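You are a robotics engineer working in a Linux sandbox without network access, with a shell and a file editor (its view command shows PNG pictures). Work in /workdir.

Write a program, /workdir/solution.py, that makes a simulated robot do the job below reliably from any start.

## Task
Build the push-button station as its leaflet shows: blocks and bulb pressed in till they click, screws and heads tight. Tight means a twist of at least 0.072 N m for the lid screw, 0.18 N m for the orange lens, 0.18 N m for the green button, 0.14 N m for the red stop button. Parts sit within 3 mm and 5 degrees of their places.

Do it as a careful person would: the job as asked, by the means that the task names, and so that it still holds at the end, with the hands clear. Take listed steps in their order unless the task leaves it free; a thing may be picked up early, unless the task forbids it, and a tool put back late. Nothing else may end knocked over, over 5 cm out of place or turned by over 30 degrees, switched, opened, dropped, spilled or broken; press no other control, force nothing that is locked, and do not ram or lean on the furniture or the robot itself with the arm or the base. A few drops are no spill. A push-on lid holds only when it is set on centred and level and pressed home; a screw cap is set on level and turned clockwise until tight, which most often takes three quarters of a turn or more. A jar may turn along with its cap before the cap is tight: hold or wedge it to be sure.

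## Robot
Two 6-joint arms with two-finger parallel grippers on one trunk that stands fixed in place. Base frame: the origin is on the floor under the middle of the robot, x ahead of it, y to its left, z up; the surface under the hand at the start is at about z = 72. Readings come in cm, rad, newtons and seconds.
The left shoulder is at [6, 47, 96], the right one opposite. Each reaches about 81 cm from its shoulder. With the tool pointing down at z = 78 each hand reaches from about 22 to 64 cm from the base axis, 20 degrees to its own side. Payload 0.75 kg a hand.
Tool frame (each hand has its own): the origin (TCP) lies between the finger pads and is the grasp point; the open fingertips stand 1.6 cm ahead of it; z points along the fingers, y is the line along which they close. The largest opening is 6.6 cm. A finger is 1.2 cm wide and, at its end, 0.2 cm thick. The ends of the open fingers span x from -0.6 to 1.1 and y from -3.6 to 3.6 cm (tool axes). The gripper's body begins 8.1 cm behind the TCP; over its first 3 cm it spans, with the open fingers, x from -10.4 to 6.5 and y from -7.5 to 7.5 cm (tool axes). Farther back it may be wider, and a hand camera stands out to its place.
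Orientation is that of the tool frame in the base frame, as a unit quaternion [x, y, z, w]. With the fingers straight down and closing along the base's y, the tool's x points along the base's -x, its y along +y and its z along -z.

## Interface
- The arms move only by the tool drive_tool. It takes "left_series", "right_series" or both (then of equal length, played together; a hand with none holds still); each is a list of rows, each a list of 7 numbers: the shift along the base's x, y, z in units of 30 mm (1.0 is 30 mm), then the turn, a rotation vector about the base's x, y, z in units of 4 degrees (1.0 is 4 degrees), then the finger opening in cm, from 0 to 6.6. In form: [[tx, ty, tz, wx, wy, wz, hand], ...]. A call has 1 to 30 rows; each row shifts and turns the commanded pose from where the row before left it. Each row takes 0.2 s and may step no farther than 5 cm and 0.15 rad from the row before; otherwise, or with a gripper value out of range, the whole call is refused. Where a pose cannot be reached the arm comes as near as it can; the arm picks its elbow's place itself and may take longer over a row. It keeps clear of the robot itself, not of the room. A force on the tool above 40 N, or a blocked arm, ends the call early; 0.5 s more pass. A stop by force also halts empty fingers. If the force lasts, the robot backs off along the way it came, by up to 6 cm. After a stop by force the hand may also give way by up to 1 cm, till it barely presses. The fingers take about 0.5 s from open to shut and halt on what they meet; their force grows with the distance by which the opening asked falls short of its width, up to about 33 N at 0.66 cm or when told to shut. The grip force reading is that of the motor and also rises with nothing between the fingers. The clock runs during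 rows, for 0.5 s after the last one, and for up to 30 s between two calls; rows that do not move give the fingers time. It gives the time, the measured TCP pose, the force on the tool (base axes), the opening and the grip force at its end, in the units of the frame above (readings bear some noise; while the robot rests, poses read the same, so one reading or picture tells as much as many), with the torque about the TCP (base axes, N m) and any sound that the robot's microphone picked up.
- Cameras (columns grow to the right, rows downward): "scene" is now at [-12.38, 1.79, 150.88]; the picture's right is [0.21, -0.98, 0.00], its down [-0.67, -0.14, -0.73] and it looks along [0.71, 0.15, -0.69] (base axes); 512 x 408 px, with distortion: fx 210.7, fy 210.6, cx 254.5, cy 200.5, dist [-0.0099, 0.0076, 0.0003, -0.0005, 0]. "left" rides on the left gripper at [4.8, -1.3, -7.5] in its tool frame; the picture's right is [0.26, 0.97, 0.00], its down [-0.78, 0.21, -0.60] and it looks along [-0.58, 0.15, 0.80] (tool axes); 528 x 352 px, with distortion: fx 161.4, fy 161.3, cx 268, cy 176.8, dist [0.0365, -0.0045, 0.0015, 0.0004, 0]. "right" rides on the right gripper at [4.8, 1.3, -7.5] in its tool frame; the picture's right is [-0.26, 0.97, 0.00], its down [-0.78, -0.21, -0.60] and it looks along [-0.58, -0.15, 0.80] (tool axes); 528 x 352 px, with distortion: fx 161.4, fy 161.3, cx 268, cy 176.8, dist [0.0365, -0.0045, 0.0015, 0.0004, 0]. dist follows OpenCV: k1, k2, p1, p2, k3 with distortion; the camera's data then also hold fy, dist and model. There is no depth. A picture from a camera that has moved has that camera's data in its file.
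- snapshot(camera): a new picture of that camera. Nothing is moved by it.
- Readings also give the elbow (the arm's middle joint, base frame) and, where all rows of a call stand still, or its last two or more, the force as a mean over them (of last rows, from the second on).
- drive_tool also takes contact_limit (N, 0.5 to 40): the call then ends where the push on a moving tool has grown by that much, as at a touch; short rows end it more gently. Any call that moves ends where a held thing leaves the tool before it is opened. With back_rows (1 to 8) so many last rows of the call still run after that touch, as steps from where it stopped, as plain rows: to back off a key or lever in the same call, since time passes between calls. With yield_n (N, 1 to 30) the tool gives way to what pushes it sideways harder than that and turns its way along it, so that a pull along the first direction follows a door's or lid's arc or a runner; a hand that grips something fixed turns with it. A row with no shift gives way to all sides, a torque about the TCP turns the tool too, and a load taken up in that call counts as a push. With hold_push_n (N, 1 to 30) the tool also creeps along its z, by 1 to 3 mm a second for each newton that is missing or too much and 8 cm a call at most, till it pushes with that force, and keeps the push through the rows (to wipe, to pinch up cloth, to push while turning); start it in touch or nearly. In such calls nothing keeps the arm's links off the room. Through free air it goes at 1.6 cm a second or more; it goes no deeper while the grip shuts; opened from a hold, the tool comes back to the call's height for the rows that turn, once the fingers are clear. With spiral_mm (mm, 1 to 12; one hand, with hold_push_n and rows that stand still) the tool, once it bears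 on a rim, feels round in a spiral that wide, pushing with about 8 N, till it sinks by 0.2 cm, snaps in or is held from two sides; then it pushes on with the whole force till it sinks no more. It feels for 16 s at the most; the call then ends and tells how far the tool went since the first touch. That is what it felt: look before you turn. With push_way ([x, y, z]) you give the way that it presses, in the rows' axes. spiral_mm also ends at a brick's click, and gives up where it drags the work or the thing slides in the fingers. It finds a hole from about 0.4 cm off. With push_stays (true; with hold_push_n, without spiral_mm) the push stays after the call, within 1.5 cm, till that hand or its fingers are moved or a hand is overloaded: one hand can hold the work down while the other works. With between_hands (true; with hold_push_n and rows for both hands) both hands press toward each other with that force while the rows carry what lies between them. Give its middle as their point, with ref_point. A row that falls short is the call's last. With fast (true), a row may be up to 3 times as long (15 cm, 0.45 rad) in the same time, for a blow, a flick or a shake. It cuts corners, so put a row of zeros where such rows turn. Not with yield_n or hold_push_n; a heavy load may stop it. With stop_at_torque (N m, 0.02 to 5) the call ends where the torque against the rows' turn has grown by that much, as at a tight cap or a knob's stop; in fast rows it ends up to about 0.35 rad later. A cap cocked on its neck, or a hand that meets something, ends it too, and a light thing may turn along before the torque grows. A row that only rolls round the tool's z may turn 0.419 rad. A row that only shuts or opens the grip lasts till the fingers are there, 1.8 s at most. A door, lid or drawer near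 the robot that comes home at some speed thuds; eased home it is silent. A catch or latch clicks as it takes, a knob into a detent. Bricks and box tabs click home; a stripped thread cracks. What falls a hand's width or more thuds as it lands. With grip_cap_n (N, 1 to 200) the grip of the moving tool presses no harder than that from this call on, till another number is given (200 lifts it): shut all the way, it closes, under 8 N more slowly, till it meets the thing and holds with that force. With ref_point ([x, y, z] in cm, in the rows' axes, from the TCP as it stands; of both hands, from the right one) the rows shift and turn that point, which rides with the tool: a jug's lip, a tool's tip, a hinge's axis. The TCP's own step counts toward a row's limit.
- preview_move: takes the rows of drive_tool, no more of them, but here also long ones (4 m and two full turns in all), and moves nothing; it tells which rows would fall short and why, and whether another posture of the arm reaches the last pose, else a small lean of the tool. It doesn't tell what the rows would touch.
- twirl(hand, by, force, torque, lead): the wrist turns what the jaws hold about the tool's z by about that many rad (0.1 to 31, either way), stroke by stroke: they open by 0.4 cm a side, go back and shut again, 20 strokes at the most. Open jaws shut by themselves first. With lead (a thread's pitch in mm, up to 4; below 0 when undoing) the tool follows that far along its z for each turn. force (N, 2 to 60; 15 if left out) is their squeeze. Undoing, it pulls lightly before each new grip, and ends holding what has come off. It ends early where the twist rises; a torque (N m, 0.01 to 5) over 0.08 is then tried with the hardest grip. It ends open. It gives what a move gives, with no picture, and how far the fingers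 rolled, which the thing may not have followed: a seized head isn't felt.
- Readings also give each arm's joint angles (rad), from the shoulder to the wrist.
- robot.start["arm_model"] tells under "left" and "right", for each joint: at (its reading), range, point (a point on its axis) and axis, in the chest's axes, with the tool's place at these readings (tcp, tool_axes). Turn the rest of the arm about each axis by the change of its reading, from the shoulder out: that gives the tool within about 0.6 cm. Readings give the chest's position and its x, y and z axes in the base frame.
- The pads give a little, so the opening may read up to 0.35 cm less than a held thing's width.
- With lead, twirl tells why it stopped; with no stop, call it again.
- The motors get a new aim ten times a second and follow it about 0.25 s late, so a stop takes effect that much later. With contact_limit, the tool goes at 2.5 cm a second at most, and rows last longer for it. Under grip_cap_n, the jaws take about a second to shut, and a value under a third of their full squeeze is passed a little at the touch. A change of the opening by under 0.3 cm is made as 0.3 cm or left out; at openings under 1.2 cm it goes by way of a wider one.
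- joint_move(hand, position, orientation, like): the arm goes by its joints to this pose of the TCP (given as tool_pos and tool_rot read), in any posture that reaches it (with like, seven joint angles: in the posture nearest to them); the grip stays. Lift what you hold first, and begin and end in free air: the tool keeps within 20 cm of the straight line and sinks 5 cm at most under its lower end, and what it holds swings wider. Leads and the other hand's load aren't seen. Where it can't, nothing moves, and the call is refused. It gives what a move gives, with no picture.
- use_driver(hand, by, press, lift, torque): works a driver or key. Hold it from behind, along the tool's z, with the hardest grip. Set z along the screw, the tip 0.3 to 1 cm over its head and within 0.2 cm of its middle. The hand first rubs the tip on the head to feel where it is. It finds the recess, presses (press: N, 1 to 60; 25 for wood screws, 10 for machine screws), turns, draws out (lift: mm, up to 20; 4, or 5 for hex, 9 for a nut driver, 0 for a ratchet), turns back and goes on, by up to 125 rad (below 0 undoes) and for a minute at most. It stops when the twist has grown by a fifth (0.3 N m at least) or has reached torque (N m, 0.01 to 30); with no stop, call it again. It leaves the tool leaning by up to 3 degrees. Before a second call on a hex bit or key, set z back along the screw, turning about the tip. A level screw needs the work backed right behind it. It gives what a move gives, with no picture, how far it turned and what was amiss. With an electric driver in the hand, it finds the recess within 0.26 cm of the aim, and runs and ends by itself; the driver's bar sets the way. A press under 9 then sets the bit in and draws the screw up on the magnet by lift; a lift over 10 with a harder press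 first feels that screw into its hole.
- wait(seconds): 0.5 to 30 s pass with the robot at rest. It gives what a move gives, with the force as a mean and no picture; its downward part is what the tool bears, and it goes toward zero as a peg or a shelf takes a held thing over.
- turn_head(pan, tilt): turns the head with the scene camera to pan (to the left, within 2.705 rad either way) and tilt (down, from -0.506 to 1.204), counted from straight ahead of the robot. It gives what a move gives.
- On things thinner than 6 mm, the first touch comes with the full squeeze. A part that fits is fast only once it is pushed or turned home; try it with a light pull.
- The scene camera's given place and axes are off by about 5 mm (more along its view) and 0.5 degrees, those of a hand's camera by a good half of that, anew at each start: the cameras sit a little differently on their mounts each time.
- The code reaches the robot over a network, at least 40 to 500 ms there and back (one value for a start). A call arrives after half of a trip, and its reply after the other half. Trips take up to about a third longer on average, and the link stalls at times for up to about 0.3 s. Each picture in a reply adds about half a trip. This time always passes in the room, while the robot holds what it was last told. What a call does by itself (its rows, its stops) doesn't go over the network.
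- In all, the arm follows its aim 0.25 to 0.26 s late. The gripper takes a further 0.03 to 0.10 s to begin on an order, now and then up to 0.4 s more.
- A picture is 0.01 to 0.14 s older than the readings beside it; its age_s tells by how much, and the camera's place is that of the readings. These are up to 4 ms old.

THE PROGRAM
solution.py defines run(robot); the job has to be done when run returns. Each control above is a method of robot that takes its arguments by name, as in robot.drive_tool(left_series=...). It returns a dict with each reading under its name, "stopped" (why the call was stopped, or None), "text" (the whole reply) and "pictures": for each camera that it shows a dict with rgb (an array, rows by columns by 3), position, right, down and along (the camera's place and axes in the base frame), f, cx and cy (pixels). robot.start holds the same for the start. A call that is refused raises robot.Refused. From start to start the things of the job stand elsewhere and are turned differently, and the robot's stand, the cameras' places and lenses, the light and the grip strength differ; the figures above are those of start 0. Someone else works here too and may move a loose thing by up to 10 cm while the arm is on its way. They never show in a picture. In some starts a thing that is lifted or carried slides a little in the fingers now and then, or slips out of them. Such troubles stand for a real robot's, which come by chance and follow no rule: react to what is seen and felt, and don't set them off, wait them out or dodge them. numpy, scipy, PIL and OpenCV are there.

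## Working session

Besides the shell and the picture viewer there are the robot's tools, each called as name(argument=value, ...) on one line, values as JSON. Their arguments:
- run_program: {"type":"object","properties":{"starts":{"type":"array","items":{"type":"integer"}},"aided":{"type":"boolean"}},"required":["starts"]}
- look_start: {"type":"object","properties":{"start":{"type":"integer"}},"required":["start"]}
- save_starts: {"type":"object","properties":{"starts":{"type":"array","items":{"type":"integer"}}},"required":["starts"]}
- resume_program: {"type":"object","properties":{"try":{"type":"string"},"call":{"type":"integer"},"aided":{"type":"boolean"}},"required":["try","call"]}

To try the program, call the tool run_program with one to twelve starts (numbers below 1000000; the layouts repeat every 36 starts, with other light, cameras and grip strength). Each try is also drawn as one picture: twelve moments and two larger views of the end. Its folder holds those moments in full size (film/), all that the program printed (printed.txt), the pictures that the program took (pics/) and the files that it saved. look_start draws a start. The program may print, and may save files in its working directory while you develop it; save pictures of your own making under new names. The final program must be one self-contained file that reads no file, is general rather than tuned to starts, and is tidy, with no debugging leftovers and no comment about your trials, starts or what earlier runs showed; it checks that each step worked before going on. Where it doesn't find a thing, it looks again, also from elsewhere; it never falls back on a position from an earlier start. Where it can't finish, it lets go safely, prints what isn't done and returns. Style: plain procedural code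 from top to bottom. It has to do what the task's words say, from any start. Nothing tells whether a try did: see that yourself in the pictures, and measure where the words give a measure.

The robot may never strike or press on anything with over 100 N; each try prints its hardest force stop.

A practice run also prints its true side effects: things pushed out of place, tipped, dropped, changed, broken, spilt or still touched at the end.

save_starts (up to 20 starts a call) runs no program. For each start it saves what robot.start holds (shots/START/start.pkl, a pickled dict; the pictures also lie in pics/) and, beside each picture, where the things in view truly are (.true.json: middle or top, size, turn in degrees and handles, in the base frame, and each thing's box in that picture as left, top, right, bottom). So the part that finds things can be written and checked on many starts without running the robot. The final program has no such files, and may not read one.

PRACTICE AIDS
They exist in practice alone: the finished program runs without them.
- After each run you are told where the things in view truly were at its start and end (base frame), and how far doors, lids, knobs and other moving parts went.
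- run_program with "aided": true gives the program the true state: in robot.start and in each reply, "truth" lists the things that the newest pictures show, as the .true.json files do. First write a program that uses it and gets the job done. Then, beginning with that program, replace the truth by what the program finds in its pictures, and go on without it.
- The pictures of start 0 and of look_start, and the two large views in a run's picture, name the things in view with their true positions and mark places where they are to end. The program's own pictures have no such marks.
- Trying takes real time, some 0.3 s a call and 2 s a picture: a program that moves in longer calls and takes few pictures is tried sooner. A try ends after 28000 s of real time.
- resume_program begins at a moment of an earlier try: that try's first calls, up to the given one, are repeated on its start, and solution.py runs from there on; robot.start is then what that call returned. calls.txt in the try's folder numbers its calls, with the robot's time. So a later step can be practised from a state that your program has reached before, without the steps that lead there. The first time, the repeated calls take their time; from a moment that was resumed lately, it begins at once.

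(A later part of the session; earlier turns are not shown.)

View /workdir/v/s0_right.png

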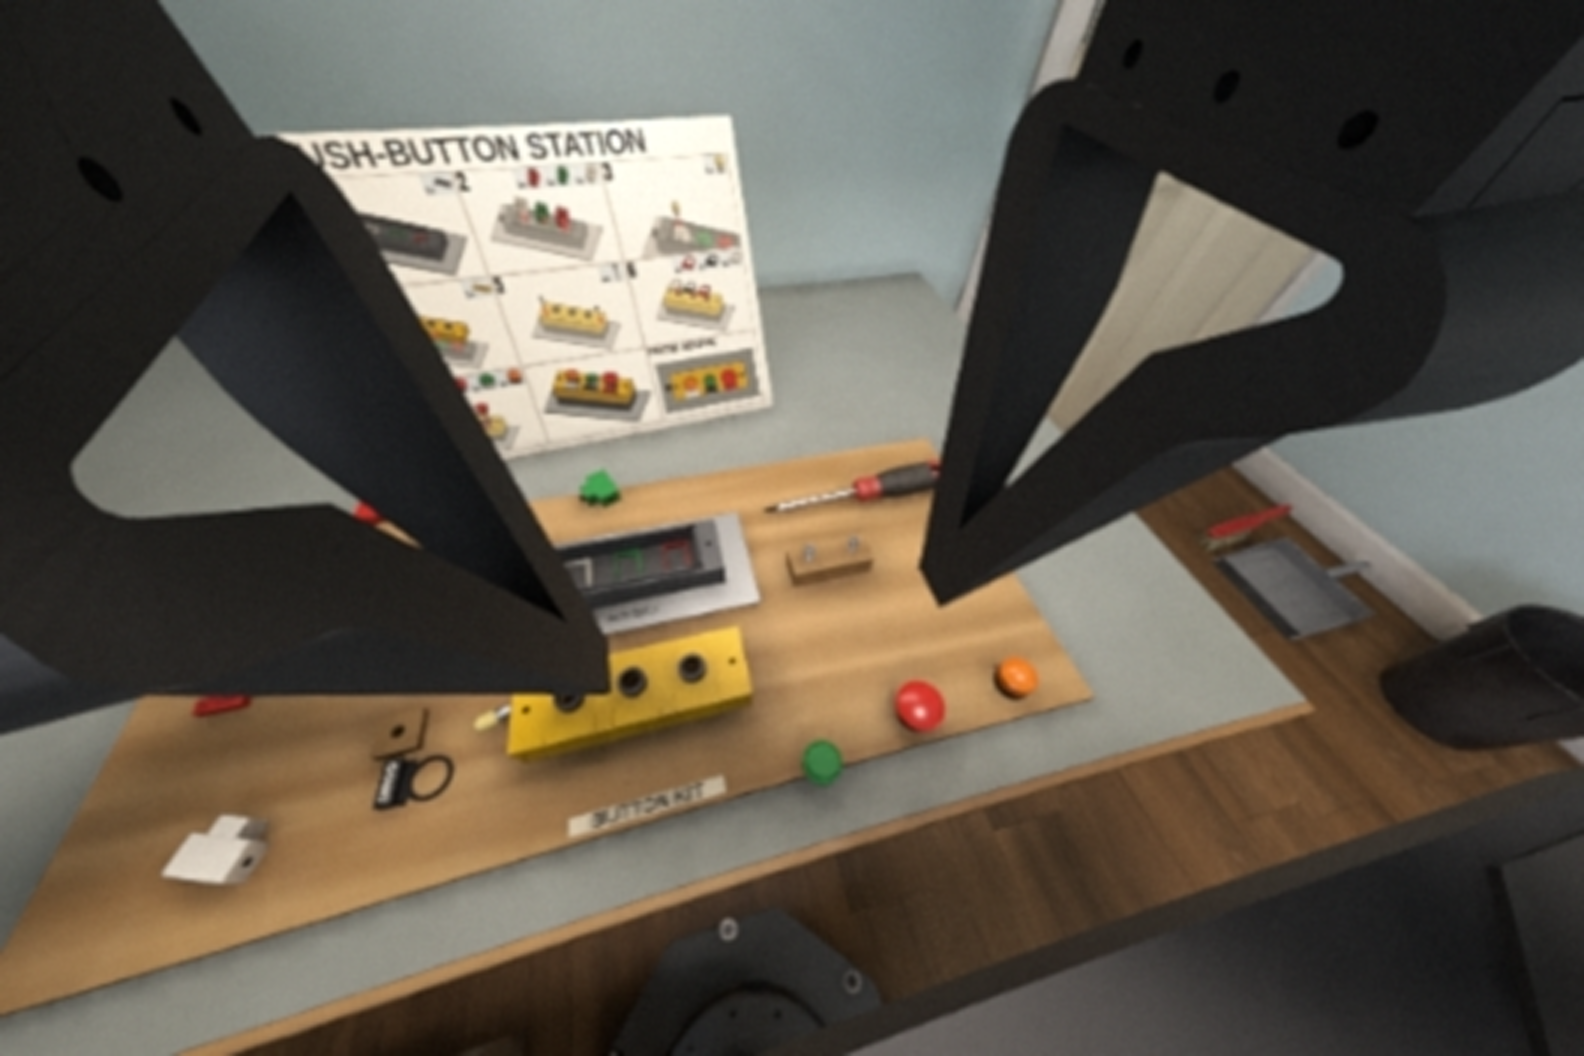

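```bash
cd /workdir; cat > dev/tr2.py <<'E'
import json,sys,collections
A=collections.defaultdict(list)
for s in range(40):
    th={}
    for c in ['scene','left','right']:
        for t in json.load(open(f'shots/{s}/pics/000_{c}.true.json'))['things']:
            k=(t['name'],tuple(t['centre']))
            if k not in th: th[k]=t
    for k,t in sorted(th.items()):
        A[t['name']].append((s,t))
for n,L in A.items():
    if n in('lid screw','red screwdriver','button kit board'): 
        print(n,len(L),set((t['yaw'],t['tilt'],tuple(t['size'])) for s,t in L)); continue
    print(n,len(L),set(tuple(t['size']) for s,t in L))
    print('  ',' | '.join(f"{s}:{t['centre'][0]:.0f},{t['centre'][1]:.0f},{t['centre'][2]} y{t['yaw']:.0f} t{t['tilt']}" for s,t in L if s<37))
E
python3 dev/tr2.py; python3 -c "
import numpy,scipy,cv2,PIL;print(numpy.__version__,scipy.__version__,cv2.__version__,PIL.__version__)
import pkgutil;print([m.name for m in pkgutil.iter_modules() if 'site-packages' in str(m.module_finder)])"
```

```text
black legend plate 40 {(3.1, 4.5, 0.9)}
   0:37,16,73.3 y177 t0 | 1:31,21,73.3 y160 t0 | 2:26,14,73.3 y34 t0 | 3:48,29,73.3 y-90 t0 | 4:30,15,73.3 y-167 t0 | 5:35,8,73.3 y160 t0 | 6:34,22,73.3 y130 t0 | 7:43,29,73.3 y-90 t0 | 8:30,24,73.3 y-87 t0 | 9:28,28,73.3 y-12 t0 | 10:32,24,73.3 y-19 t0 | 11:32,10,73.3 y-118 t0 | 12:40,22,73.3 y-86 t0 | 13:48,29,73.3 y-90 t0 | 14:48,19,73.3 y-90 t0 | 15:40,43,73.0 y5 t15 | 16:32,18,73.3 y-177 t0 | 17:29,8,73.3 y-61 t0 | 18:27,5,73.3 y-97 t0 | 19:48,19,73.3 y-90 t0 | 20:30,28,73.3 y55 t0 | 21:31,14,73.3 y77 t0 | 22:32,8,73.3 y-150 t0 | 23:30,30,73.3 y25 t0 | 24:31,13,73.3 y151 t0 | 25:36,13,73.3 y163 t0 | 26:24,2,73.3 y-174 t30 | 27:32,15,73.3 y171 t0 | 28:48,24,73.3 y-90 t0 | 29:37,8,73.3 y-172 t0 | 30:28,17,73.3 y-3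 t0 | 31:43,19,73.3 y-90 t0 | 32:25,3,73.3 y86 t0 | 33:24,2,73.2 y-179 t33 | 34:33,29,73.3 y-128 t0 | 35:32,16,73.3 y40 t0 | 36:37,16,73.3 y177 t0
button kit board 40 {(-90.0, 0, (74.0, 33.0, 3.3))}
green button 40 {(3.0, 3.0, 1.8)}
   0:30,-13,73.8 y-150 t0 | 1:25,-35,73.8 y138 t0 | 2:37,-37,72.9 y-167 t180 | 3:29,-7,73.5 y-95 t31 | 4:30,-31,73.8 y-122 t0 | 5:35,-20,73.8 y-53 t0 | 6:31,-27,73.8 y63 t0 | 7:30,-30,73.8 y162 t0 | 8:34,-8,73.8 y113 t0 | 9:26,-19,73.8 y-26 t0 | 10:25,-39,73.8 y-125 t0 | 11:33,-21,73.8 y-34 t0 | 12:36,-24,73.8 y-60 t0 | 13:38,-10,73.8 y-33 t0 | 14:47,-41,73.8 y85 t0 | 15:40,-6,73.8 y151 t0 | 16:32,-38,73.4 y98 t23 | 17:25,-20,73.8 y171 t0 | 18:28,-23,73.8 y127 t0 | 19:33,-43,73.5 y179 t27 | 20:25,-15,73.8 y-178 t0 | 21:24,-23,73.5 y-161 t32 | 22:35,-23,73.8 y110 t0 | 23:25,-35,73.8 y-30 t0 | 24:28,-36,73.8 y-95 t0 | 25:36,-38,73.5 y-63 t27 | 26:29,-18,73.8 y-40 t0 | 27:25,-40,73.8 y-92 t0 | 28:41,-11,73.8 y-7 t0 | 29:36,-43,73.4 y44 t24 | 30:33,-42,73.8 y179 t0 | 31:26,-35,73.8 y169 t0 | 32:40,-37,72.9 y135 t180 | 33:26,-13,73.8 y-176 t0 | 34:32,-7,73.8 y-90 t0 | 35:38,-38,73.4 y88 t21 | 36:30,-13,73.8 y-150 t0
green switch block 40 {(1.8, 3.8, 3.8)}
   0:62,3,73.8 y-10 t90 | 1:56,-4,73.8 y-89 t90 | 2:55,19,73.8 y148 t90 | 3:59,10,73.8 y33 t90 | 4:61,5,73.8 y-166 t90 | 5:64,14,73.4 y-9 t72 | 6:59,14,73.8 y77 t90 | 7:56,2,73.8 y165 t90 | 8:58,22,73.8 y-1 t90 | 9:60,34,73.3 y0 t99 | 10:60,14,72.9 y87 t90 | 11:66,26,72.9 y-108 t90 | 12:70,22,73.3 y20 t99 | 13:64,28,73.4 y0 t107 | 14:64,26,73.6 y9 t62 | 15:60,12,73.8 y165 t90 | 16:60,31,72.9 y-75 t90 | 17:56,15,73.8 y18 t90 | 18:58,19,73.7 y0 t75 | 19:64,18,73.3 y0 t102 | 20:52,15,73.8 y-155 t90 | 21:59,14,73.5 y0 t100 | 22:61,27,73.8 y72 t90 | 23:58,10,73.7 y-6 t59 | 24:59,22,73.4 y0 t98 | 25:61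,10,73.8 y-161 t90 | 26:56,1,73.8 y-23 t90 | 27:55,-6,73.8 y151 t90 | 28:61,1,73.8 y87 t90 | 29:59,21,73.6 y15 t63 | 30:59,15,73.5 y0 t96 | 31:59,24,73.6 y9 t62 | 32:58,10,73.8 y9 t90 | 33:55,-8,73.8 y-169 t90 | 34:65,38,73.3 y19 t101 | 35:53,17,73.8 y-67 t90 | 36:62,3,73.8 y-10 t90
lid screw 74 {(-90.0, 0, (0.9, 0.9, 4.0))}
orange lens 40 {(3.0, 3.0, 2.7)}
   0:32,-31,74.2 y160 t0 | 1:33,-17,74.2 y-105 t0 | 2:27,-21,74.2 y-169 t0 | 3:33,-20,74.2 y-170 t0 | 4:32,-8,74.2 y-127 t0 | 5:44,-50,73.4 y180 t91 | 6:40,-15,74.2 y-74 t0 | 7:39,-33,73.8 y-96 t22 | 8:31,-18,74.2 y149 t0 | 9:26,-10,74.2 y83 t0 | 10:27,-13,74.2 y-86 t0 | 11:46,-39,73.8 y-58 t19 | 12:38,-36,74.2 y63 t0 | 13:33,-21,74.2 y-82 t0 | 14:35,-37,74.2 y38 t0 | 15:33,-6,74.2 y70 t0 | 16:25,-8,74.2 y-149 t0 | 17:27,-39,74.2 y180 t0 | 18:27,-17,74.2 y150 t0 | 19:33,-23,74.2 y74 t0 | 20:34,-15,74.2 y-8 t0 | 21:25,-34,74.2 y111 t0 | 22:34,-36,74.2 y-142 t0 | 23:39,-37,74.2 y174 t0 | 24:33,-47,73.3 y82 t180 | 25:32,-27,74.2 y-83 t0 | 26:32,-31,74.2 y100 t0 | 27:26,4,74.2 y-162 t0 | 28:30,0,74.2 y73 t0 | 29:28,-36,74.2 y-42 t0 | 30:25,-37,74.2 y58 t0 | 31:27,-28,74.2 y-22 t0 | 32:26,-24,74.2 y-117 t0 | 33:27,-5,74.2 y-39 t0 | 34:38,-4,74.2 y-173 t0 | 35:27,-15,74.2 y158 t0 | 36:32,-31,74.2 y160 t0
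pilot bulb 38 {(1.2, 1.2, 2.6)}
   0:40,11,73.5 y-71 t90 | 1:36,22,73.5 y48 t90 | 2:32,31,73.5 y-47 t90 | 3:46,19,73.5 y88 t90 | 4:44,39,72.6 y124 t90 | 5:51,9,73.5 y-103 t90 | 6:31,-6,73.5 y-25 t90 | 7:31,31,73.5 y-8 t90 | 8:36,43,72.6 y91 t90 | 9:26,2,73.5 y20 t90 | 10:28,-7,73.5 y-33 t90 | 11:41,36,73.5 y-40 t90 | 12:38,13,73.5 y-26 t90 | 13:36,20,73.5 y-45 t90 | 15:40,19,73.5 y-45 t90 | 16:34,27,73.5 y63 t90 | 17:46,9,73.5 y-45 t90 | 18:28,-12,73.5 y-3 t90 | 19:31,4,73.5 y18 t90 | 20:32,34,73.5 y3 t90 | 21:33,26,73.5 y-12 t90 | 22:41,26,73.5 y-16 t90 | 23:45,15,73.5 y55 t90 | 24:29,6,73.5 y-28 t90 | 25:47,26,73.5 y9 t90 | 26:38,42,73.5 y45 t90 | 27:36,22,73.5 y-84 t90 | 28:36,19,73.5 y24 t90 | 29:42,9,73.5 y-20 t90 | 30:31,-17,73.5 y-79 t90 | 31:39,11,73.5 y-32 t90 | 33:34,6,73.5 y-8 t90 | 34:43,24,73.5 y-180 t90 | 35:26,20,73.5 y137 t90 | 36:40,11,73.5 y-71 t90
red legend plate 40 {(3.1, 4.5, 0.9)}
   0:48,30,73.3 y-90 t0 | 1:42,37,72.4 y-80 t0 | 2:55,43,73.3 y-164 t23 | 3:48,36,73.3 y-90 t0 | 4:48,30,73.3 y-90 t0 | 5:44,32,73.2 y88 t33 | 6:46,38,72.9 y88 t20 | 7:43,36,73.3 y-90 t0 | 8:43,36,73.3 y-90 t0 | 9:43,36,73.3 y-90 t0 | 10:53,34,72.4 y-101 t0 | 11:51,40,72.4 y27 t0 | 12:61,36,72.4 y-11 t0 | 13:56,47,72.4 y-62 t0 | 14:48,26,73.3 y-90 t0 | 15:48,36,73.3 y-90 t0 | 16:43,30,73.3 y-90 t0 | 17:56,36,72.4 y-17 t0 | 18:40,36,72.4 y90 t0 | 19:48,35,72.4 y-78 t0 | 20:44,39,72.4 y118 t0 | 21:42,32,73.3 y100 t0 | 22:50,39,72.9 y-8 t12 | 23:49,40,72.4 y-93 t0 | 24:42,34,73.0 y178 t15 | 25:47,41,72.4 y44 t0 | 26:54,44,73.0 y36 t15 | 27:50,33,73.0 y-90 t23 | 28:57,40,72.4 y32 t0 | 29:43,26,73.3 y-90 t0 | 30:47,34,72.4 y127 t0 | 31:43,26,73.3 y-90 t0 | 32:55,46,72.4 y-43 t0 | 33:56,34,72.9 y-60 t18 | 34:58,50,72.4 y68 t0 | 35:42,38,73.4 y-142 t25 | 36:48,30,73.3 y-90 t0
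red stop button 40 {(3.8, 3.8, 2.9)}
   0:32,-22,74.3 y-164 t0 | 1:29,-24,74.3 y25 t0 | 2:28,-12,74.3 y45 t0 | 3:30,-14,74.3 y127 t0 | 4:30,-14,74.3 y-73 t0 | 5:33,-40,74.3 y-165 t0 | 6:32,-18,74.3 y-168 t0 | 7:26,-18,74.3 y-2 t0 | 8:27,-24,74.3 y75 t0 | 9:34,-12,74.3 y-90 t0 | 10:33,-18,74.3 y84 t0 | 11:30,1,74.3 y-56 t0 | 12:35,-16,74.3 y-27 t0 | 13:34,-31,74.3 y-67 t0 | 14:33,-24,74.3 y-94 t0 | 15:32,-19,74.3 y-16 t0 | 16:28,-19,74.3 y-122 t0 | 17:27,-32,74.3 y133 t0 | 18:36,-19,74.3 y-17 t0 | 19:32,-16,74.3 y37 t0 | 20:26,9,74.3 y-151 t0 | 21:33,-19,74.3 y48 t0 | 22:32,-10,74.3 y180 t0 | 23:26,3,74.3 y-125 t0 | 24:27,1,74.3 y-11 t0 | 25:32,-20,74.3 y-66 t0 | 26:30,-11,74.3 y-180 t0 | 27:26,-32,74.3 y79 t0 | 28:31,-11,74.3 y-115 t0 | 29:31,-23,74.3 y-7 t0 | 30:26,5,74.3 y167 t0 | 31:26,-22,74.3 y-75 t0 | 32:28,-17,74.3 y94 t0 | 33:30,-21,74.3 y171 t0 | 34:31,-23,74.3 y154 t0 | 35:28,-34,74.3 y-136 t0 | 36:32,-22,74.3 y-164 t0
red switch block 40 {(1.8, 3.8, 3.8)}
   0:65,24,72.9 y177 t90 | 1:61,13,72.9 y4 t90 | 2:56,1,73.8 y-17 t90 | 3:60,17,73.8 y81 t90 | 4:64,27,73.6 y0 t73 | 5:62,28,73.8 y17 t90 | 6:61,10,73.8 y-8 t90 | 7:58,11,73.8 y0 t78 | 8:59,13,73.4 y10 t70 | 9:56,15,73.8 y4 t90 | 10:54,17,73.8 y-55 t90 | 11:59,15,73.8 y11 t90 | 12:67,26,73.8 y-6 t90 | 13:65,15,73.3 y-23 t100 | 14:62,8,73.8 y26 t90 | 15:59,21,73.8 y85 t90 | 16:54,23,73.8 y94 t90 | 17:59,5,73.5 y0 t87 | 18:58,6,73.8 y-18 t90 | 19:64,12,73.4 y-4 t90 | 20:57,14,73.8 y0 t90 | 21:57,8,73.8 y-17 t90 | 22:60,14,73.8 y49 t90 | 23:59,22,73.5 y-9 t67 | 24:60,5,73.4 y0 t97 | 25:59,19,73.8 y-104 t90 | 26:58,10,73.8 y16 t90 | 27:53,14,73.8 y-31 t90 | 28:61,17,73.8 y-53 t90 | 29:56,31,73.8 y92 t90 | 30:55,-7,73.8 y-84 t90 | 31:56,-17,73.8 y113 t90 | 32:59,28,73.4 y0 t104 | 33:58,10,73.7 y0 t85 | 34:64,13,73.5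 y0 t91 | 35:60,15,72.9 y98 t90 | 36:65,24,72.9 y177 t90
station case 40 {(23.0, 11.0, 3.9)}
   0:50,0,74.8 y-90 t0 | 1:45,-5,74.8 y-90 t0 | 2:45,5,74.8 y-90 t0 | 3:50,5,74.8 y-90 t0 | 4:50,0,74.8 y-90 t0 | 5:50,-5,74.8 y-90 t0 | 6:50,0,74.8 y-90 t0 | 7:45,5,74.8 y-90 t0 | 8:45,5,74.8 y-90 t0 | 9:45,5,74.8 y-90 t0 | 10:45,-5,74.8 y-90 t0 | 11:50,0,74.8 y-90 t0 | 12:55,-5,74.8 y-90 t0 | 13:50,5,74.8 y-90 t0 | 14:50,-5,74.8 y-90 t0 | 15:50,5,74.8 y-90 t0 | 16:45,0,74.8 y-90 t0 | 17:45,-5,74.8 y-90 t0 | 18:45,-5,74.8 y-90 t0 | 19:50,-5,74.8 y-90 t0 | 20:45,0,74.8 y-90 t0 | 21:45,-5,74.8 y-90 t0 | 22:50,0,74.8 y-90 t0 | 23:45,0,74.8 y-90 t0 | 24:45,-5,74.8 y-90 t0 | 25:50,0,74.8 y-90 t0 | 26:45,5,74.8 y-90 t0 | 27:45,-5,74.8 y-90 t0 | 28:50,0,74.8 y-90 t0 | 29:45,-5,74.8 y-90 t0 | 30:45,-5,74.8 y-90 t0 | 31:45,-5,74.8 y-90 t0 | 32:45,5,74.8 y-90 t0 | 33:45,-5,74.8 y-90 t0 | 34:50,10,74.8 y-90 t0 | 35:45,0,74.8 y-90 t0 | 36:50,0,74.8 y-90 t0
station lid 40 {(17.6, 5.8, 3.9)}
   0:39,0,74.8 y-90 t0 | 1:34,-5,74.8 y-90 t0 | 2:34,5,74.8 y-90 t0 | 3:34,10,74.8 y-64 t0 | 4:39,0,74.8 y-90 t0 | 5:39,-5,74.8 y-90 t0 | 6:34,8,74.8 y104 t0 | 7:33,7,74.8 y83 t0 | 8:34,5,74.8 y-90 t0 | 9:33,1,74.8 y-85 t0 | 10:34,-5,74.8 y-90 t0 | 11:39,0,74.8 y-90 t0 | 12:44,-5,74.8 y-90 t0 | 13:36,5,74.8 y-55 t0 | 14:36,-3,74.8 y-72 t0 | 15:38,7,74.8 y-110 t0 | 16:34,0,74.8 y-90 t0 | 17:34,-5,74.8 y-90 t0 | 18:34,-5,74.8 y-90 t0 | 19:39,-5,74.8 y-90 t0 | 20:34,0,74.8 y-90 t0 | 21:32,-1,74.8 y-78 t0 | 22:39,0,74.8 y-90 t0 | 23:34,0,74.8 y-90 t0 | 24:34,-5,74.8 y-90 t0 | 25:35,-4,74.8 y-67 t0 | 26:34,5,74.8 y-90 t0 | 27:34,-5,74.8 y-90 t0 | 28:38,6,74.8 y98 t0 | 29:34,-5,74.8 y-90 t0 | 30:34,-5,74.8 y-90 t0 | 31:29,-0,74.8 y-82 t0 | 32:34,0,74.8 y85 t0 | 33:34,-5,74.8 y-90 t0 | 34:34,15,74.8 y73 t0 | 35:34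,0,74.8 y-90 t0 | 36:39,0,74.8 y-90 t0
white lamp block 40 {(1.8, 3.8, 3.3)}
   0:35,26,73.8 y158 t90 | 1:32,11,73.8 y9 t90 | 2:37,44,73.4 y76 t90 | 3:36,25,73.8 y-65 t90 | 4:33,21,73.8 y-55 t90 | 5:40,-20,73.8 y157 t90 | 6:30,-11,73.8 y126 t90 | 7:43,22,74.5 y-90 t0 | 8:30,35,73.8 y24 t90 | 9:34,16,73.8 y-73 t90 | 10:35,9,73.8 y-83 t90 | 11:37,34,73.8 y18 t90 | 12:44,8,73.8 y46 t90 | 13:48,22,74.5 y-90 t0 | 14:32,14,73.8 y178 t90 | 15:34,28,73.8 y76 t90 | 16:26,9,73.8 y77 t90 | 17:26,2,73.8 y-87 t90 | 18:31,11,73.8 y43 t90 | 19:36,13,73.8 y-135 t90 | 20:29,21,73.8 y-67 t90 | 21:44,11,73.8 y150 t90 | 22:46,14,73.8 y141 t90 | 23:27,19,73.8 y-175 t90 | 24:43,12,74.5 y-90 t0 | 25:37,29,73.8 y144 t90 | 26:24,8,73.5 y177 t61 | 27:33,7,73.8 y70 t90 | 28:35,25,73.8 y-33 t90 | 29:31,21,73.8 y50 t90 | 30:33,8,73.8 y111 t90 | 31:29,18,73.8 y8 t90 | 32:39,20,73.8 y-41 t90 | 33:30,18,73.8 y123 t90 | 34:48,28,74.5 y-90 t0 | 35:27,0,73.8 y28 t90 | 36:35,26,73.8 y158 t90
white legend plate 40 {(3.1, 4.5, 0.9)}
   0:56,42,72.4 y-24 t0 | 1:54,28,73.3 y-169 t0 | 2:47,47,72.4 y-68 t0 | 3:49,45,72.4 y-4 t0 | 4:59,42,72.4 y-17 t0 | 5:57,36,72.4 y-85 t0 | 6:58,36,73.4 y-179 t0 | 7:54,39,73.3 y160 t0 | 8:50,42,73.3 y98 t0 | 9:46,43,73.1 y-166 t18 | 10:44,38,72.4 y-13 t0 | 11:58,38,73.2 y-149 t21 | 12:61,25,73.3 y-90 t0 | 13:45,44,72.9 y53 t18 | 14:60,34,72.9 y-57 t17 | 15:56,35,73.3 y-90 t0 | 16:50,40,72.4 y80 t0 | 17:41,36,72.4 y-14 t0 | 18:51,25,73.3 y-90 t0 | 19:55,35,72.4 y-25 t0 | 20:55,40,72.4 y-5 t0 | 21:51,36,72.4 y-30 t0 | 22:55,37,73.3 y-173 t22 | 23:55,34,73.3 y-49 t0 | 24:55,32,73.7 y-137 t29 | 25:55,39,72.9 y84 t18 | 26:44,46,72.4 y24 t0 | 27:55,24,73.3 y8 t0 | 28:60,27,73.3 y-81 t0 | 29:51,25,73.3 y-90 t0 | 30:55,30,73.3 y144 t0 | 31:42,34,73.0 y140 t16 | 32:40,46,72.4 y62 t0 | 33:44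,36,72.4 y97 t0 | 34:56,40,73.3 y-90 t0 | 35:54,34,73.3 y-110 t0 | 36:56,42,72.4 y-24 t0
red screwdriver 38 {(90.0, 0, (20.4, 3.4, 3.1))}
button station leaflet 2 {(42.0, 19.3, 26.5)}
   32:73,-2,85.3 y-89 t0 | 35:76,4,85.3 y-96 t0
2.3.5 1.16.1 4.12.0 12.3.0
['OpenGL', 'PIL', 'absl', 'etils', 'fsspec', 'glfw', 'importlib_resources', 'mujoco', 'numpy', 'scipy', 'typing_extensions', 'zipp']
```

look_start(start=7)

```text
clock: 0.0
left_tool_pos: [36.18, 20.83, 101.62]
left_tool_rot: [0.002, 1.0, 0.008, -0.009]
left_wrist_force: [0.2, -0.1, 0.7]
left_moment: [0.0, -0.02, 0.01]
left_finger_gap: 6.59
left_gripper_force: 0.0
left_joint angles: [0.716, 0.159, 0.0, 1.517, 0.0, 1.492, 0.71]
left_elbow: [14.0, 39.99, 124.7]
right_tool_pos: [34.07, -8.63, 100.22]
right_tool_rot: [-0.002, 1.0, -0.009, -0.008]
right_wrist_force: [0.1, 0.2, -0.3]
right_moment: [-0.02, -0.01, 0.03]
right_finger_gap: 6.59
right_gripper_force: 0.0
right_joint angles: [0.939, 0.435, 0.0, 1.154, 0.002, 1.578, 0.934]
right_elbow: [16.71, -32.51, 120.71]
chest position: [0.01, 0.0, 96.0]
chest axes: [[1.0, 0.0, 0.0], [0.0, 1.0, 0.0], [0.0, 0.0, 1.0]]
head pan, tilt: [0.086, 0.913]
pictures: runs/003_start7/pics/000_scene.png, runs/003_start7/pics/000_right.png, runs/003_start7/pics/000_left.png
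```

View /workdir/runs/003_start7/pics/000_scene.png

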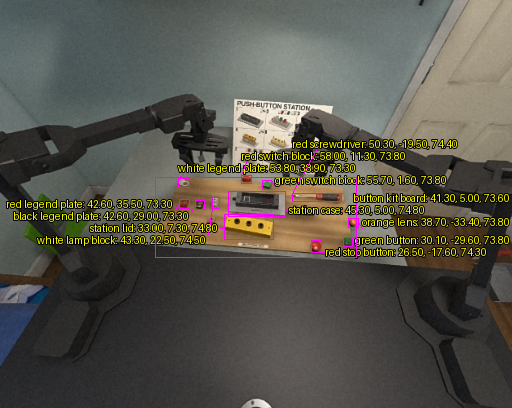

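```bash
cd /workdir; python3 -c "
import pickle,cv2,numpy as np
rows=[]
for r in range(4):
    row=[]
    for c in range(3):
        s=r*3+c+1
        d=pickle.load(open(f'shots/{s}/start.pkl','rb'))
        row.append(d['pictures']['scene']['rgb'][...,::-1])
    rows.append(np.hstack(row))
cv2.imwrite('v/scenes.png',np.vstack(rows))
"
```

```text
(no output)
```

View /workdir/v/scenes.png

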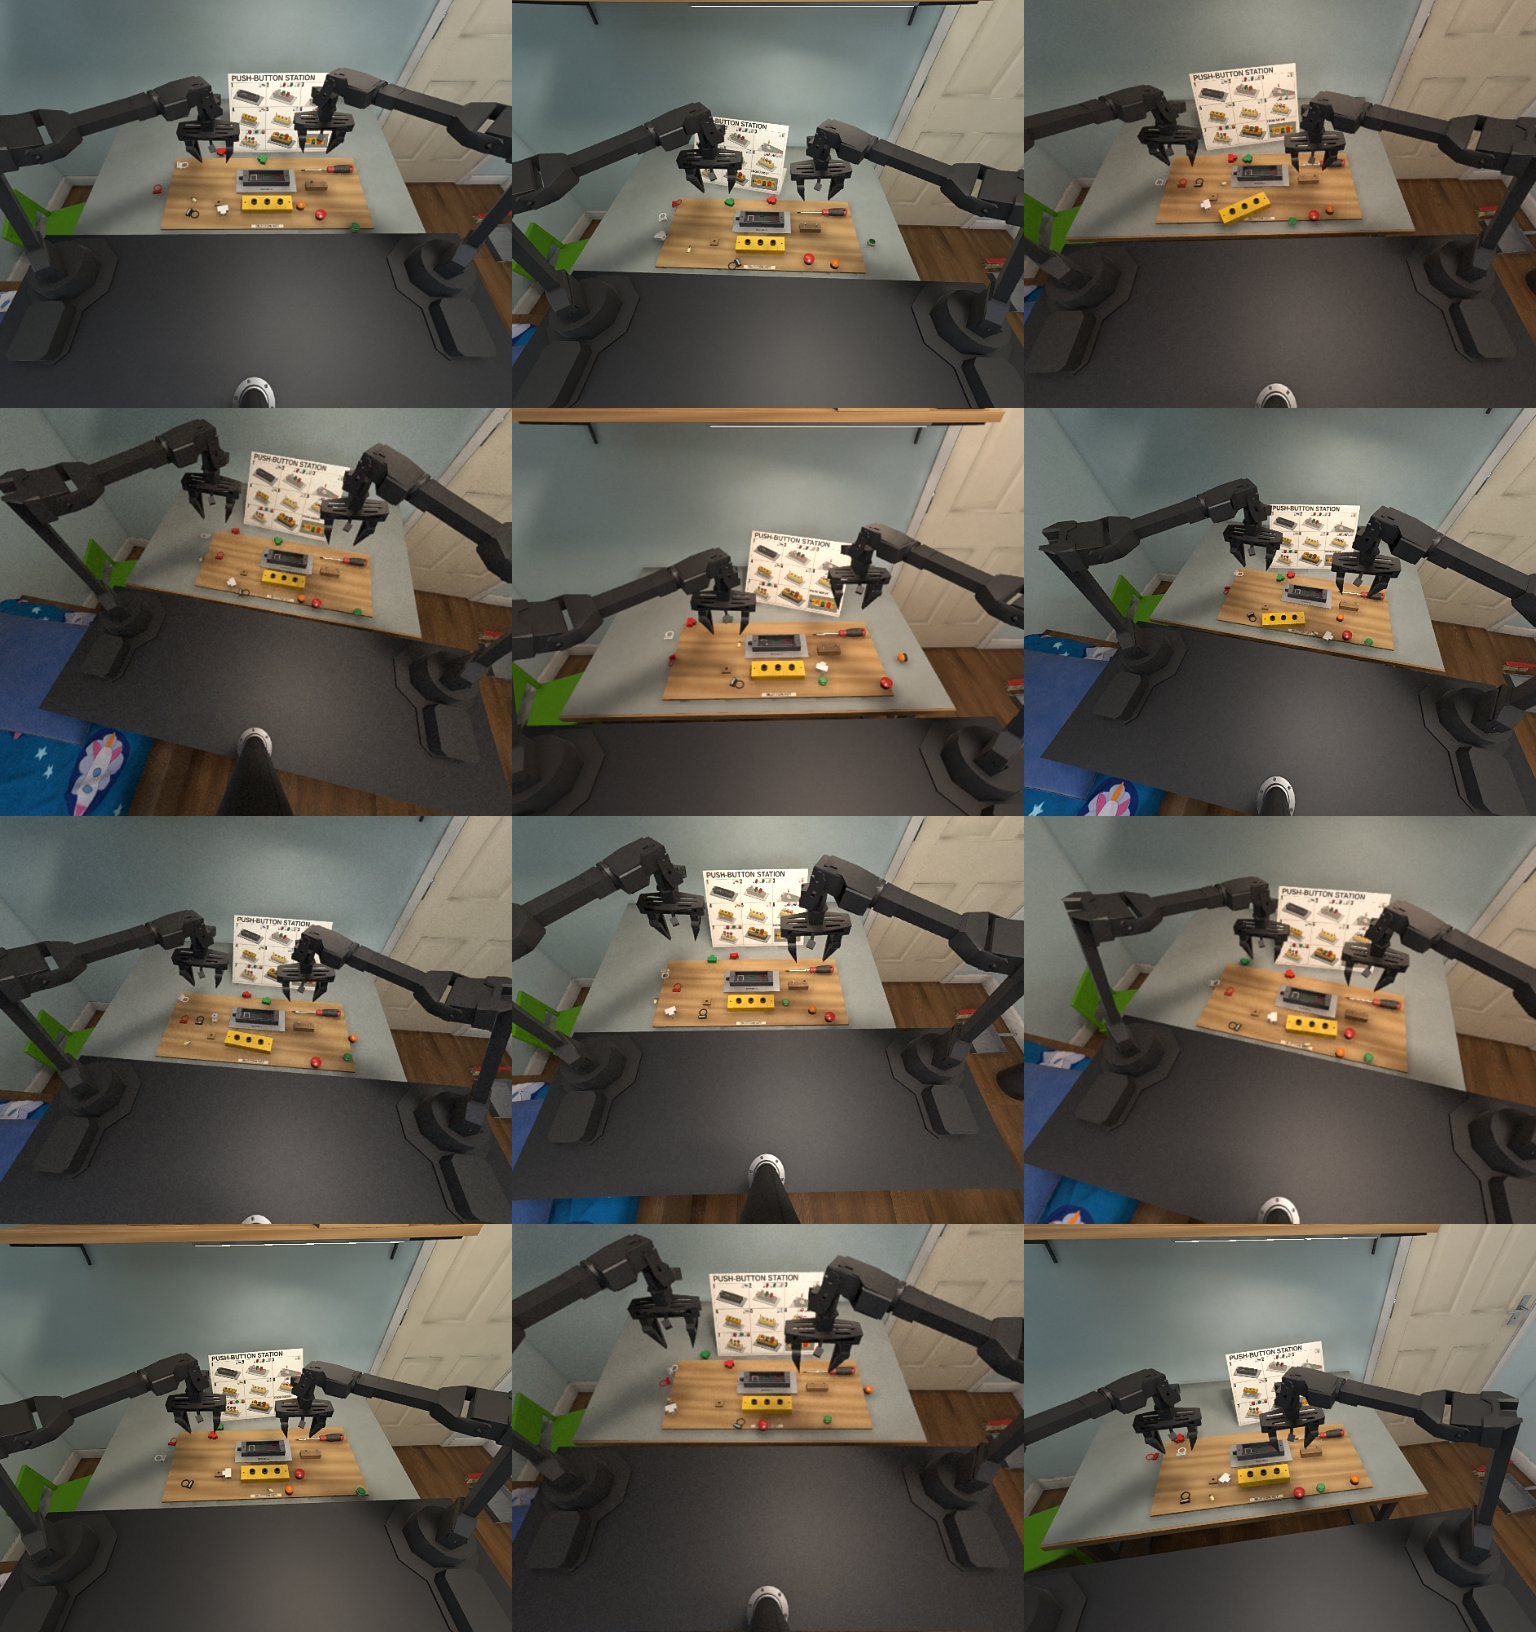

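```bash
cd /workdir; cat > solution.py <<'E'
import numpy as np, os, sys, pickle, time
from scipy.spatial.transform import Rotation as Rot
def run(robot):
    print(os.getcwd(), os.listdir('.'))
    st=robot.start
    cmd={h:(np.array(st[h+'_tool_pos']),Rot.from_quat(st[h+'_tool_rot'])) for h in('left','right')}
    log=[]
    def go(h,p,R,g=6.6):
        p0,R0=cmd[h]
        d=np.array(p)-p0; w=(R*R0.inv()).as_rotvec()
        n=int(max(1,np.ceil(max(np.linalg.norm(d)/3,np.linalg.norm(w)/0.12))))
        rows=[list(d/n/3)+list(np.degrees(w)/n/4)+[g]]*n
        t=time.time()
        r=robot.drive_tool(**{h+'_series':rows})
        cmd[h]=(np.array(p,float),R)
        print('go',h,np.round(p,2),'->',r[h+'_tool_pos'],np.round(np.degrees((Rot.from_quat(r[h+'_tool_rot'])*R.inv()).as_rotvec()),2),r['stopped'],list(r['pictures']),time.time()-t)
        return r
    def snap(h):
        t=time.time()
        r=robot.snapshot(camera=h); log.append(r); print('snap',time.time()-t); return r
    D=Rot.from_quat([0,1,0,0])
    def tilt(a,yaw=0): return Rot.from_euler('z',yaw,degrees=True)*Rot.from_euler('y',-a,degrees=True)*D
    r=go('right',[30,-30,100],D)
    print(r['text']); print(r.keys())
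    r=go('left',[52,14,97],tilt(45,-15))
    r=snap('left'); print(r['text']); print(r.get('truth'))
    for z in (99,92,85):
        for y in (20,7,-6):
            go('left',[62,y,z],tilt(55,-15)); snap('left')
    go('left',[40,20,100],tilt(20,-15)); snap('left'); snap('scene')
    pickle.dump(log,open('log.pkl','wb'))
E
```

```text
(no output)
```

run_program(starts=[7], aided=true)

```text
start 7: the program ran to its end; ended at 30 s after 24 calls; force stops 0; side effects: none; picture: runs/004_start7/film.png
truly, at the start (base frame, cm): station lid middle [33.0, 7.3, 74.8], turned 83.0 degrees; white legend plate middle [53.8, 38.9, 73.3], turned 160.0 degrees; black legend plate middle [42.6, 29.0, 73.3], turned -90.0 degrees; red legend plate middle [42.6, 35.5, 73.3], turned -90.0 degrees; white lamp block middle [43.3, 22.5, 74.5], turned -90.0 degrees; green switch block middle [55.7, 1.6, 73.8], turned 165.0 degrees; red switch block middle [58.0, 11.3, 73.8], turned 0.0 degrees; pilot bulb middle [31.0, 31.1, 73.5], turned -8.0 degrees; lid screw middle [42.3, -11.8, 74.9], turned -90.0 degrees; lid screw middle [42.3, -16.2, 74.9], turned -90.0 degrees; orange lens middle [38.7, -33.4, 73.8], turned -96.0 degrees; green button middle [30.1, -29.6, 73.8], turned 162.0 degrees; red stop button middle [26.5, -17.6, 74.3], turned -2.0 degrees; station case middle [45.3, 5.0, 74.8], turned -90.0 degrees; button kit board middle [41.3, 5.0, 73.6], turned -90.0 degrees; red screwdriver middle [50.3, -19.5, 74.4], turned 90.0 degrees
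truly, at the end (base frame, cm): station lid middle [33.0, 7.3, 74.8], turned 83.0 degrees; white legend plate middle [53.8, 38.9, 73.3], turned 160.0 degrees; black legend plate middle [42.6, 29.0, 73.3], turned -90.0 degrees; red legend plate middle [42.6, 35.5, 73.3], turned -90.0 degrees; white lamp block middle [43.3, 22.5, 74.5], turned -90.0 degrees; green switch block middle [55.7, 1.6, 73.8], turned 165.0 degrees; red switch block middle [58.0, 11.3, 73.8], turned 0.0 degrees; lid screw middle [42.3, -11.8, 74.9], turned -90.0 degrees; lid screw middle [42.3, -16.2, 74.9], turned -90.0 degrees; orange lens middle [38.7, -33.4, 73.8], turned -96.0 degrees; green button middle [30.1, -29.6, 73.8], turned 162.0 degrees; red stop button middle [26.5, -17.6, 74.3], turned -2.0 degrees; station case middle [45.3, 5.0, 74.8], turned -90.0 degrees; red screwdriver middle [50.3, -19.5, 74.4], turned 90.0 degrees; button kit board middle [41.3, 5.0, 73.6], turned -90.0 degrees
8, 3.8], 'yaw': 0.0, 'tilt': 78, 'foot_top_z': [72.0, 75.6]}, {'name': 'lid screw', 'centre': [42.3, -11.8, 74.9], 'size': [0.9, 0.9, 4.0], 'yaw': -90.0, 'tilt': 0, 'foot_top_z': [72.9, 76.9]}, {'name': 'lid screw', 'centre': [42.3, -16.2, 74.9], 'size': [0.9, 0.9, 4.0], 'yaw': -90.0, 'tilt': 0, 'foot_top_z': [72.9, 76.9]}, {'name': 'orange lens', 'centre': [38.7, -33.4, 73.8], 'size': [3.0, 3.0, 2.7], 'yaw': -96.0, 'tilt': 22, 'foot_top_z': [71.9, 75.7]}, {'name': 'green button', 'centre': [30.1, -29.6, 73.8], 'size': [3.0, 3.0, 1.8], 'yaw': 162.0, 'tilt': 0, 'foot_top_z': [72.9, 74.7]}, {'name': 'red stop button', 'centre': [26.5, -17.6, 74.3], 'size': [3.8, 3.8, 2.9], 'yaw': -2.0, 'tilt': 0, 'foot_top_z': [72.9, 75.8]}, {'name': 'station case', 'centre': [45.3, 5.0, 74.8], 'size': [23.0, 11.0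, 3.9], 'yaw': -90.0, 'tilt': 0, 'foot_top_z': [72.9, 76.8]}, {'name': 'button kit board', 'centre': [41.3, 5.0, 73.6], 'size': [74.0, 33.0, 3.3], 'yaw': -90.0, 'tilt': 0, 'foot_top_z': [72.0, 75.3]}, {'name': 'button station leaflet', 'centre': [75.6, -2.5, 85.3], 'size': [42.0, 19.3, 26.5], 'yaw': -93.0, 'tilt': 0, 'foot_top_z': [72.0, 98.5]}, {'name': 'red screwdriver', 'centre': [50.3, -19.5, 74.4], 'size': [20.4, 3.4, 3.1], 'yaw': 90.0, 'tilt': 0, 'foot_top_z': [72.9, 76.0], 'handles': [[50.3, -25.1, 74.4]]}]
go left [62 20 99] -> [61.65, 20.22, 98.23] [ 0.16  0.87 -0.26] None [] 0.8475642204284668
snap 0.5756769180297852
go left [62  7 99] -> [61.92, 7.19, 98.08] [ 0.27  0.54 -0.32] None [] 0.9638783931732178
snap 0.5330748558044434
go left [62 -6 99] -> [62.12, -0.21, 97.95] [ 0.31  0.43 -0.16] None [] 0.8016541004180908
snap 0.5071122646331787
go left [62 20 92] -> [61.92, 25.86, 90.72] [-0.14  1.01 -0.17] None [] 1.4367144107818604
snap 0.567882776260376
go left [62  7 92] -> [61.58, 13.18, 91.21] [ 0.14  0.71 -0.52] None [] 0.9542787075042725
snap 0.49881768226623535
go left [62 -6 92] -> [61.78, 0.07, 90.92] [ 0.5   0.67 -0.47] None [] 0.9696691036224365
snap 0.6805078983306885
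go left [62 20 85] -> [61.58, 25.83, 83.59] [ 0.07  1.34 -0.74] None [] 1.4325671195983887
snap 0.8375065326690674
go left [62  7 85] -> [61.49, 13.07, 84.29] [ 0.09  0.67 -0.69] None [] 0.9054005146026611
snap 0.4936494827270508
go left [62 -6 85] -> [61.72, 0.29, 83.92] [ 0.48  0.57 -0.46] None [] 0.9187734127044678
snap 0.5259008407592773
go left [ 40  20 100] -> [40.14, 25.53, 99.67] [-0.34  0.06 -0.23] None [] 1.6672987937927246
snap 0.7055916786193848
snap 0.5984928607940674
```

```bash
cd /workdir; ls runs/004_start7 runs/004_start7/*/; cut -c1-400 runs/004_start7/printed.txt | head -60; head -5 runs/004_start7/calls.txt
```

```text
runs/004_start7:
calls.txt
film
film.png
log.pkl
pics
printed.txt
solution.py

runs/004_start7/film/:
00_0s.png
01_7s.png
02_7s.png
03_14s.png
04_14s.png
05_21s.png
06_21s.png
07_29s.png
08_29s.png
09_30s.png
10_30s.png
11_30s.png

runs/004_start7/pics/:
000_left.json
000_left.png
000_right.json
000_right.png
000_scene.json
000_scene.png
003_left.json
003_left.png
006_left.json
006_left.png
008_left.json
008_left.png
010_left.json
010_left.png
013_left.json
013_left.png
015_left.json
015_left.png
017_left.json
017_left.png
020_left.json
020_left.png
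022_left.json
022_left.png
024_left.json
024_left.png
027_left.json
027_left.png
028_scene.json
028_scene.png
/workdir/runs/004_start7 ['.link', 'solution.py', 'printed.txt', 'pics']
go right [ 30 -30 100] -> [30.11, -29.7, 100.43] [ 0.23  0.   -0.11] None [] 1.0974459648132324
clock: 2.2
left_tool_pos: [36.2, 20.81, 101.61]
left_tool_rot: [0.002, 1.0, 0.008, -0.009]
left_wrist_force: [1.5, 0.1, 0.5]
left_moment: [0.0, 0.02, -0.05]
left_finger_gap: 6.59
left_gripper_force: 0.1
left_joint angles: [0.716, 0.159, 0.0, 1.517, 0.0, 1.491, 0.71]
left_elbow: [14.0, 39.99, 124.7]
right_tool_pos: [30.11, -29.7, 100.43]
right_tool_rot: [0.001, 1.0, 0.002, 0.0]
right_wrist_force: [0.2, 1.3, 0.5]
right_moment: [0.01, 0.0, -0.02]
right_finger_gap: 6.59
right_gripper_force: 0.0
right_joint angles: [0.62, -0.187, 0.0, 1.965, 0.003, 1.361, 0.62]
right_elbow: [6.19, -46.8, 126.62]
right joints allow a turn about the tool's z of: [2.443, -3.665]
chest position: [0.01, 0.0, 96.0]
chest axes: [[1.0, 0.0, 0.0], [0.0, 1.0, 0.0], [0.0, 0.0, 1.0]]
head pan, tilt: [0.086, 0.913]
dict_keys(['stopped', 'text', 'clock', 'left_tool_pos', 'left_tool_rot', 'left_wrist_force', 'left_moment', 'left_finger_gap', 'left_gripper_force', 'left_joint angles', 'left_elbow', 'right_tool_pos', 'right_tool_rot', 'right_wrist_force', 'right_moment', 'right_finger_gap', 'right_gripper_force', 'right_joint angles', 'right_elbow', "right joints allow a turn about the tool's z of", 'chest posit
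go left [52 14 97] -> [51.81, 13.83, 97.28] [-0.23  0.03 -0.65] None [] 1.1442859172821045
snap 0.4908137321472168
taken
[{'name': 'station lid', 'centre': [33.0, 7.3, 74.8], 'size': [17.6, 5.8, 3.9], 'yaw': 83.0, 'tilt': 0, 'foot_top_z': [72.9, 76.8]}, {'name': 'white legend plate', 'centre': [53.8, 38.9, 73.3], 'size': [3.1, 4.5, 0.9], 'yaw': 160.0, 'tilt': 0, 'foot_top_z': [72.9, 73.8]}, {'name': 'black legend plate', 'centre': [42.6, 29.0, 73.3], 'size': [3.1, 4.5, 0.9], 'yaw': -90.0, 'tilt': 0, 'foot_top_z': [7
go left [62 20 99] -> [61.65, 20.22, 98.23] [ 0.16  0.87 -0.26] None [] 0.8475642204284668
snap 0.5756769180297852
go left [62  7 99] -> [61.92, 7.19, 98.08] [ 0.27  0.54 -0.32] None [] 0.9638783931732178
snap 0.5330748558044434
go left [62 -6 99] -> [62.12, -0.21, 97.95] [ 0.31  0.43 -0.16] None [] 0.8016541004180908
snap 0.5071122646331787
go left [62 20 92] -> [61.92, 25.86, 90.72] [-0.14  1.01 -0.17] None [] 1.4367144107818604
snap 0.567882776260376
go left [62  7 92] -> [61.58, 13.18, 91.21] [ 0.14  0.71 -0.52] None [] 0.9542787075042725
snap 0.49881768226623535
go left [62 -6 92] -> [61.78, 0.07, 90.92] [ 0.5   0.67 -0.47] None [] 0.9696691036224365
snap 0.6805078983306885
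go left [62 20 85] -> [61.58, 25.83, 83.59] [ 0.07  1.34 -0.74] None [] 1.4325671195983887
snap 0.8375065326690674
go left [62  7 85] -> [61.49, 13.07, 84.29] [ 0.09  0.67 -0.69] None [] 0.9054005146026611
snap 0.4936494827270508
go left [62 -6 85] -> [61.72, 0.29, 83.92] [ 0.48  0.57 -0.46] None [] 0.9187734127044678
snap 0.5259008407592773
go left [ 40  20 100] -> [40.14, 25.53, 99.67] [-0.34  0.06 -0.23] None [] 1.6672987937927246
snap 0.7055916786193848
snap 0.5984928607940674
1 2.2 s drive_tool
2 4.6 s drive_tool
3 4.9 s snapshot
4 6.6 s drive_tool
5 6.8 s snapshot
```

View /workdir/runs/004_start7/film.png

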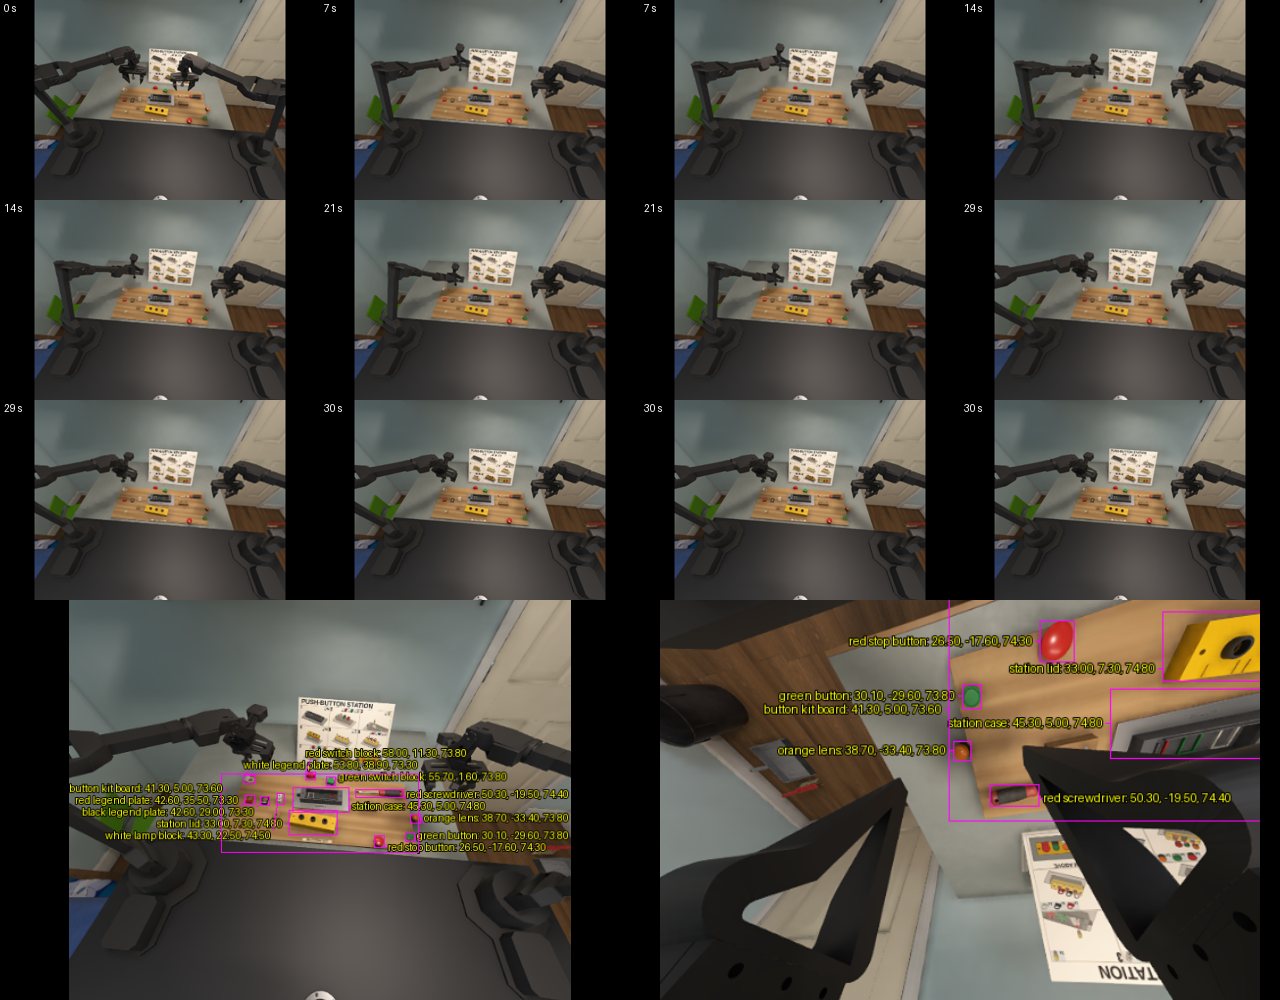

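```bash
cd /workdir; cat > dev/mont.py <<'E'
import sys,cv2,numpy as np,glob
# usage: mont.py out cols scale files...
out,cols,sc=sys.argv[1],int(sys.argv[2]),float(sys.argv[3])
ims=[]
for f in sys.argv[4:]:
    im=cv2.imread(f)
    if 'scene' not in f and im.shape[:2]==(352,528): im=im[::-1,::-1]
    im=cv2.resize(im,None,fx=sc,fy=sc,interpolation=cv2.INTER_CUBIC if sc>1 else cv2.INTER_AREA)
    cv2.putText(im,f.split('/')[-1][:-4],(4,14),0,0.45,(0,255,255),1)
    ims.append(im)
H=max(i.shape[0] for i in ims);W=max(i.shape[1] for i in ims)
R=(len(ims)+cols-1)//cols
o=np.zeros((R*H,cols*W,3),np.uint8)
for k,i in enumerate(ims): o[k//cols*H:k//cols*H+i.shape[0],k%cols*W:k%cols*W+i.shape[1]]=i
cv2.imwrite(out,o)
E
python3 dev/mont.py v/a.png 3 1 runs/004_start7/pics/0{06,08,10,13,15,17,20,22,24}_left.png
```

```text
(no output)
```

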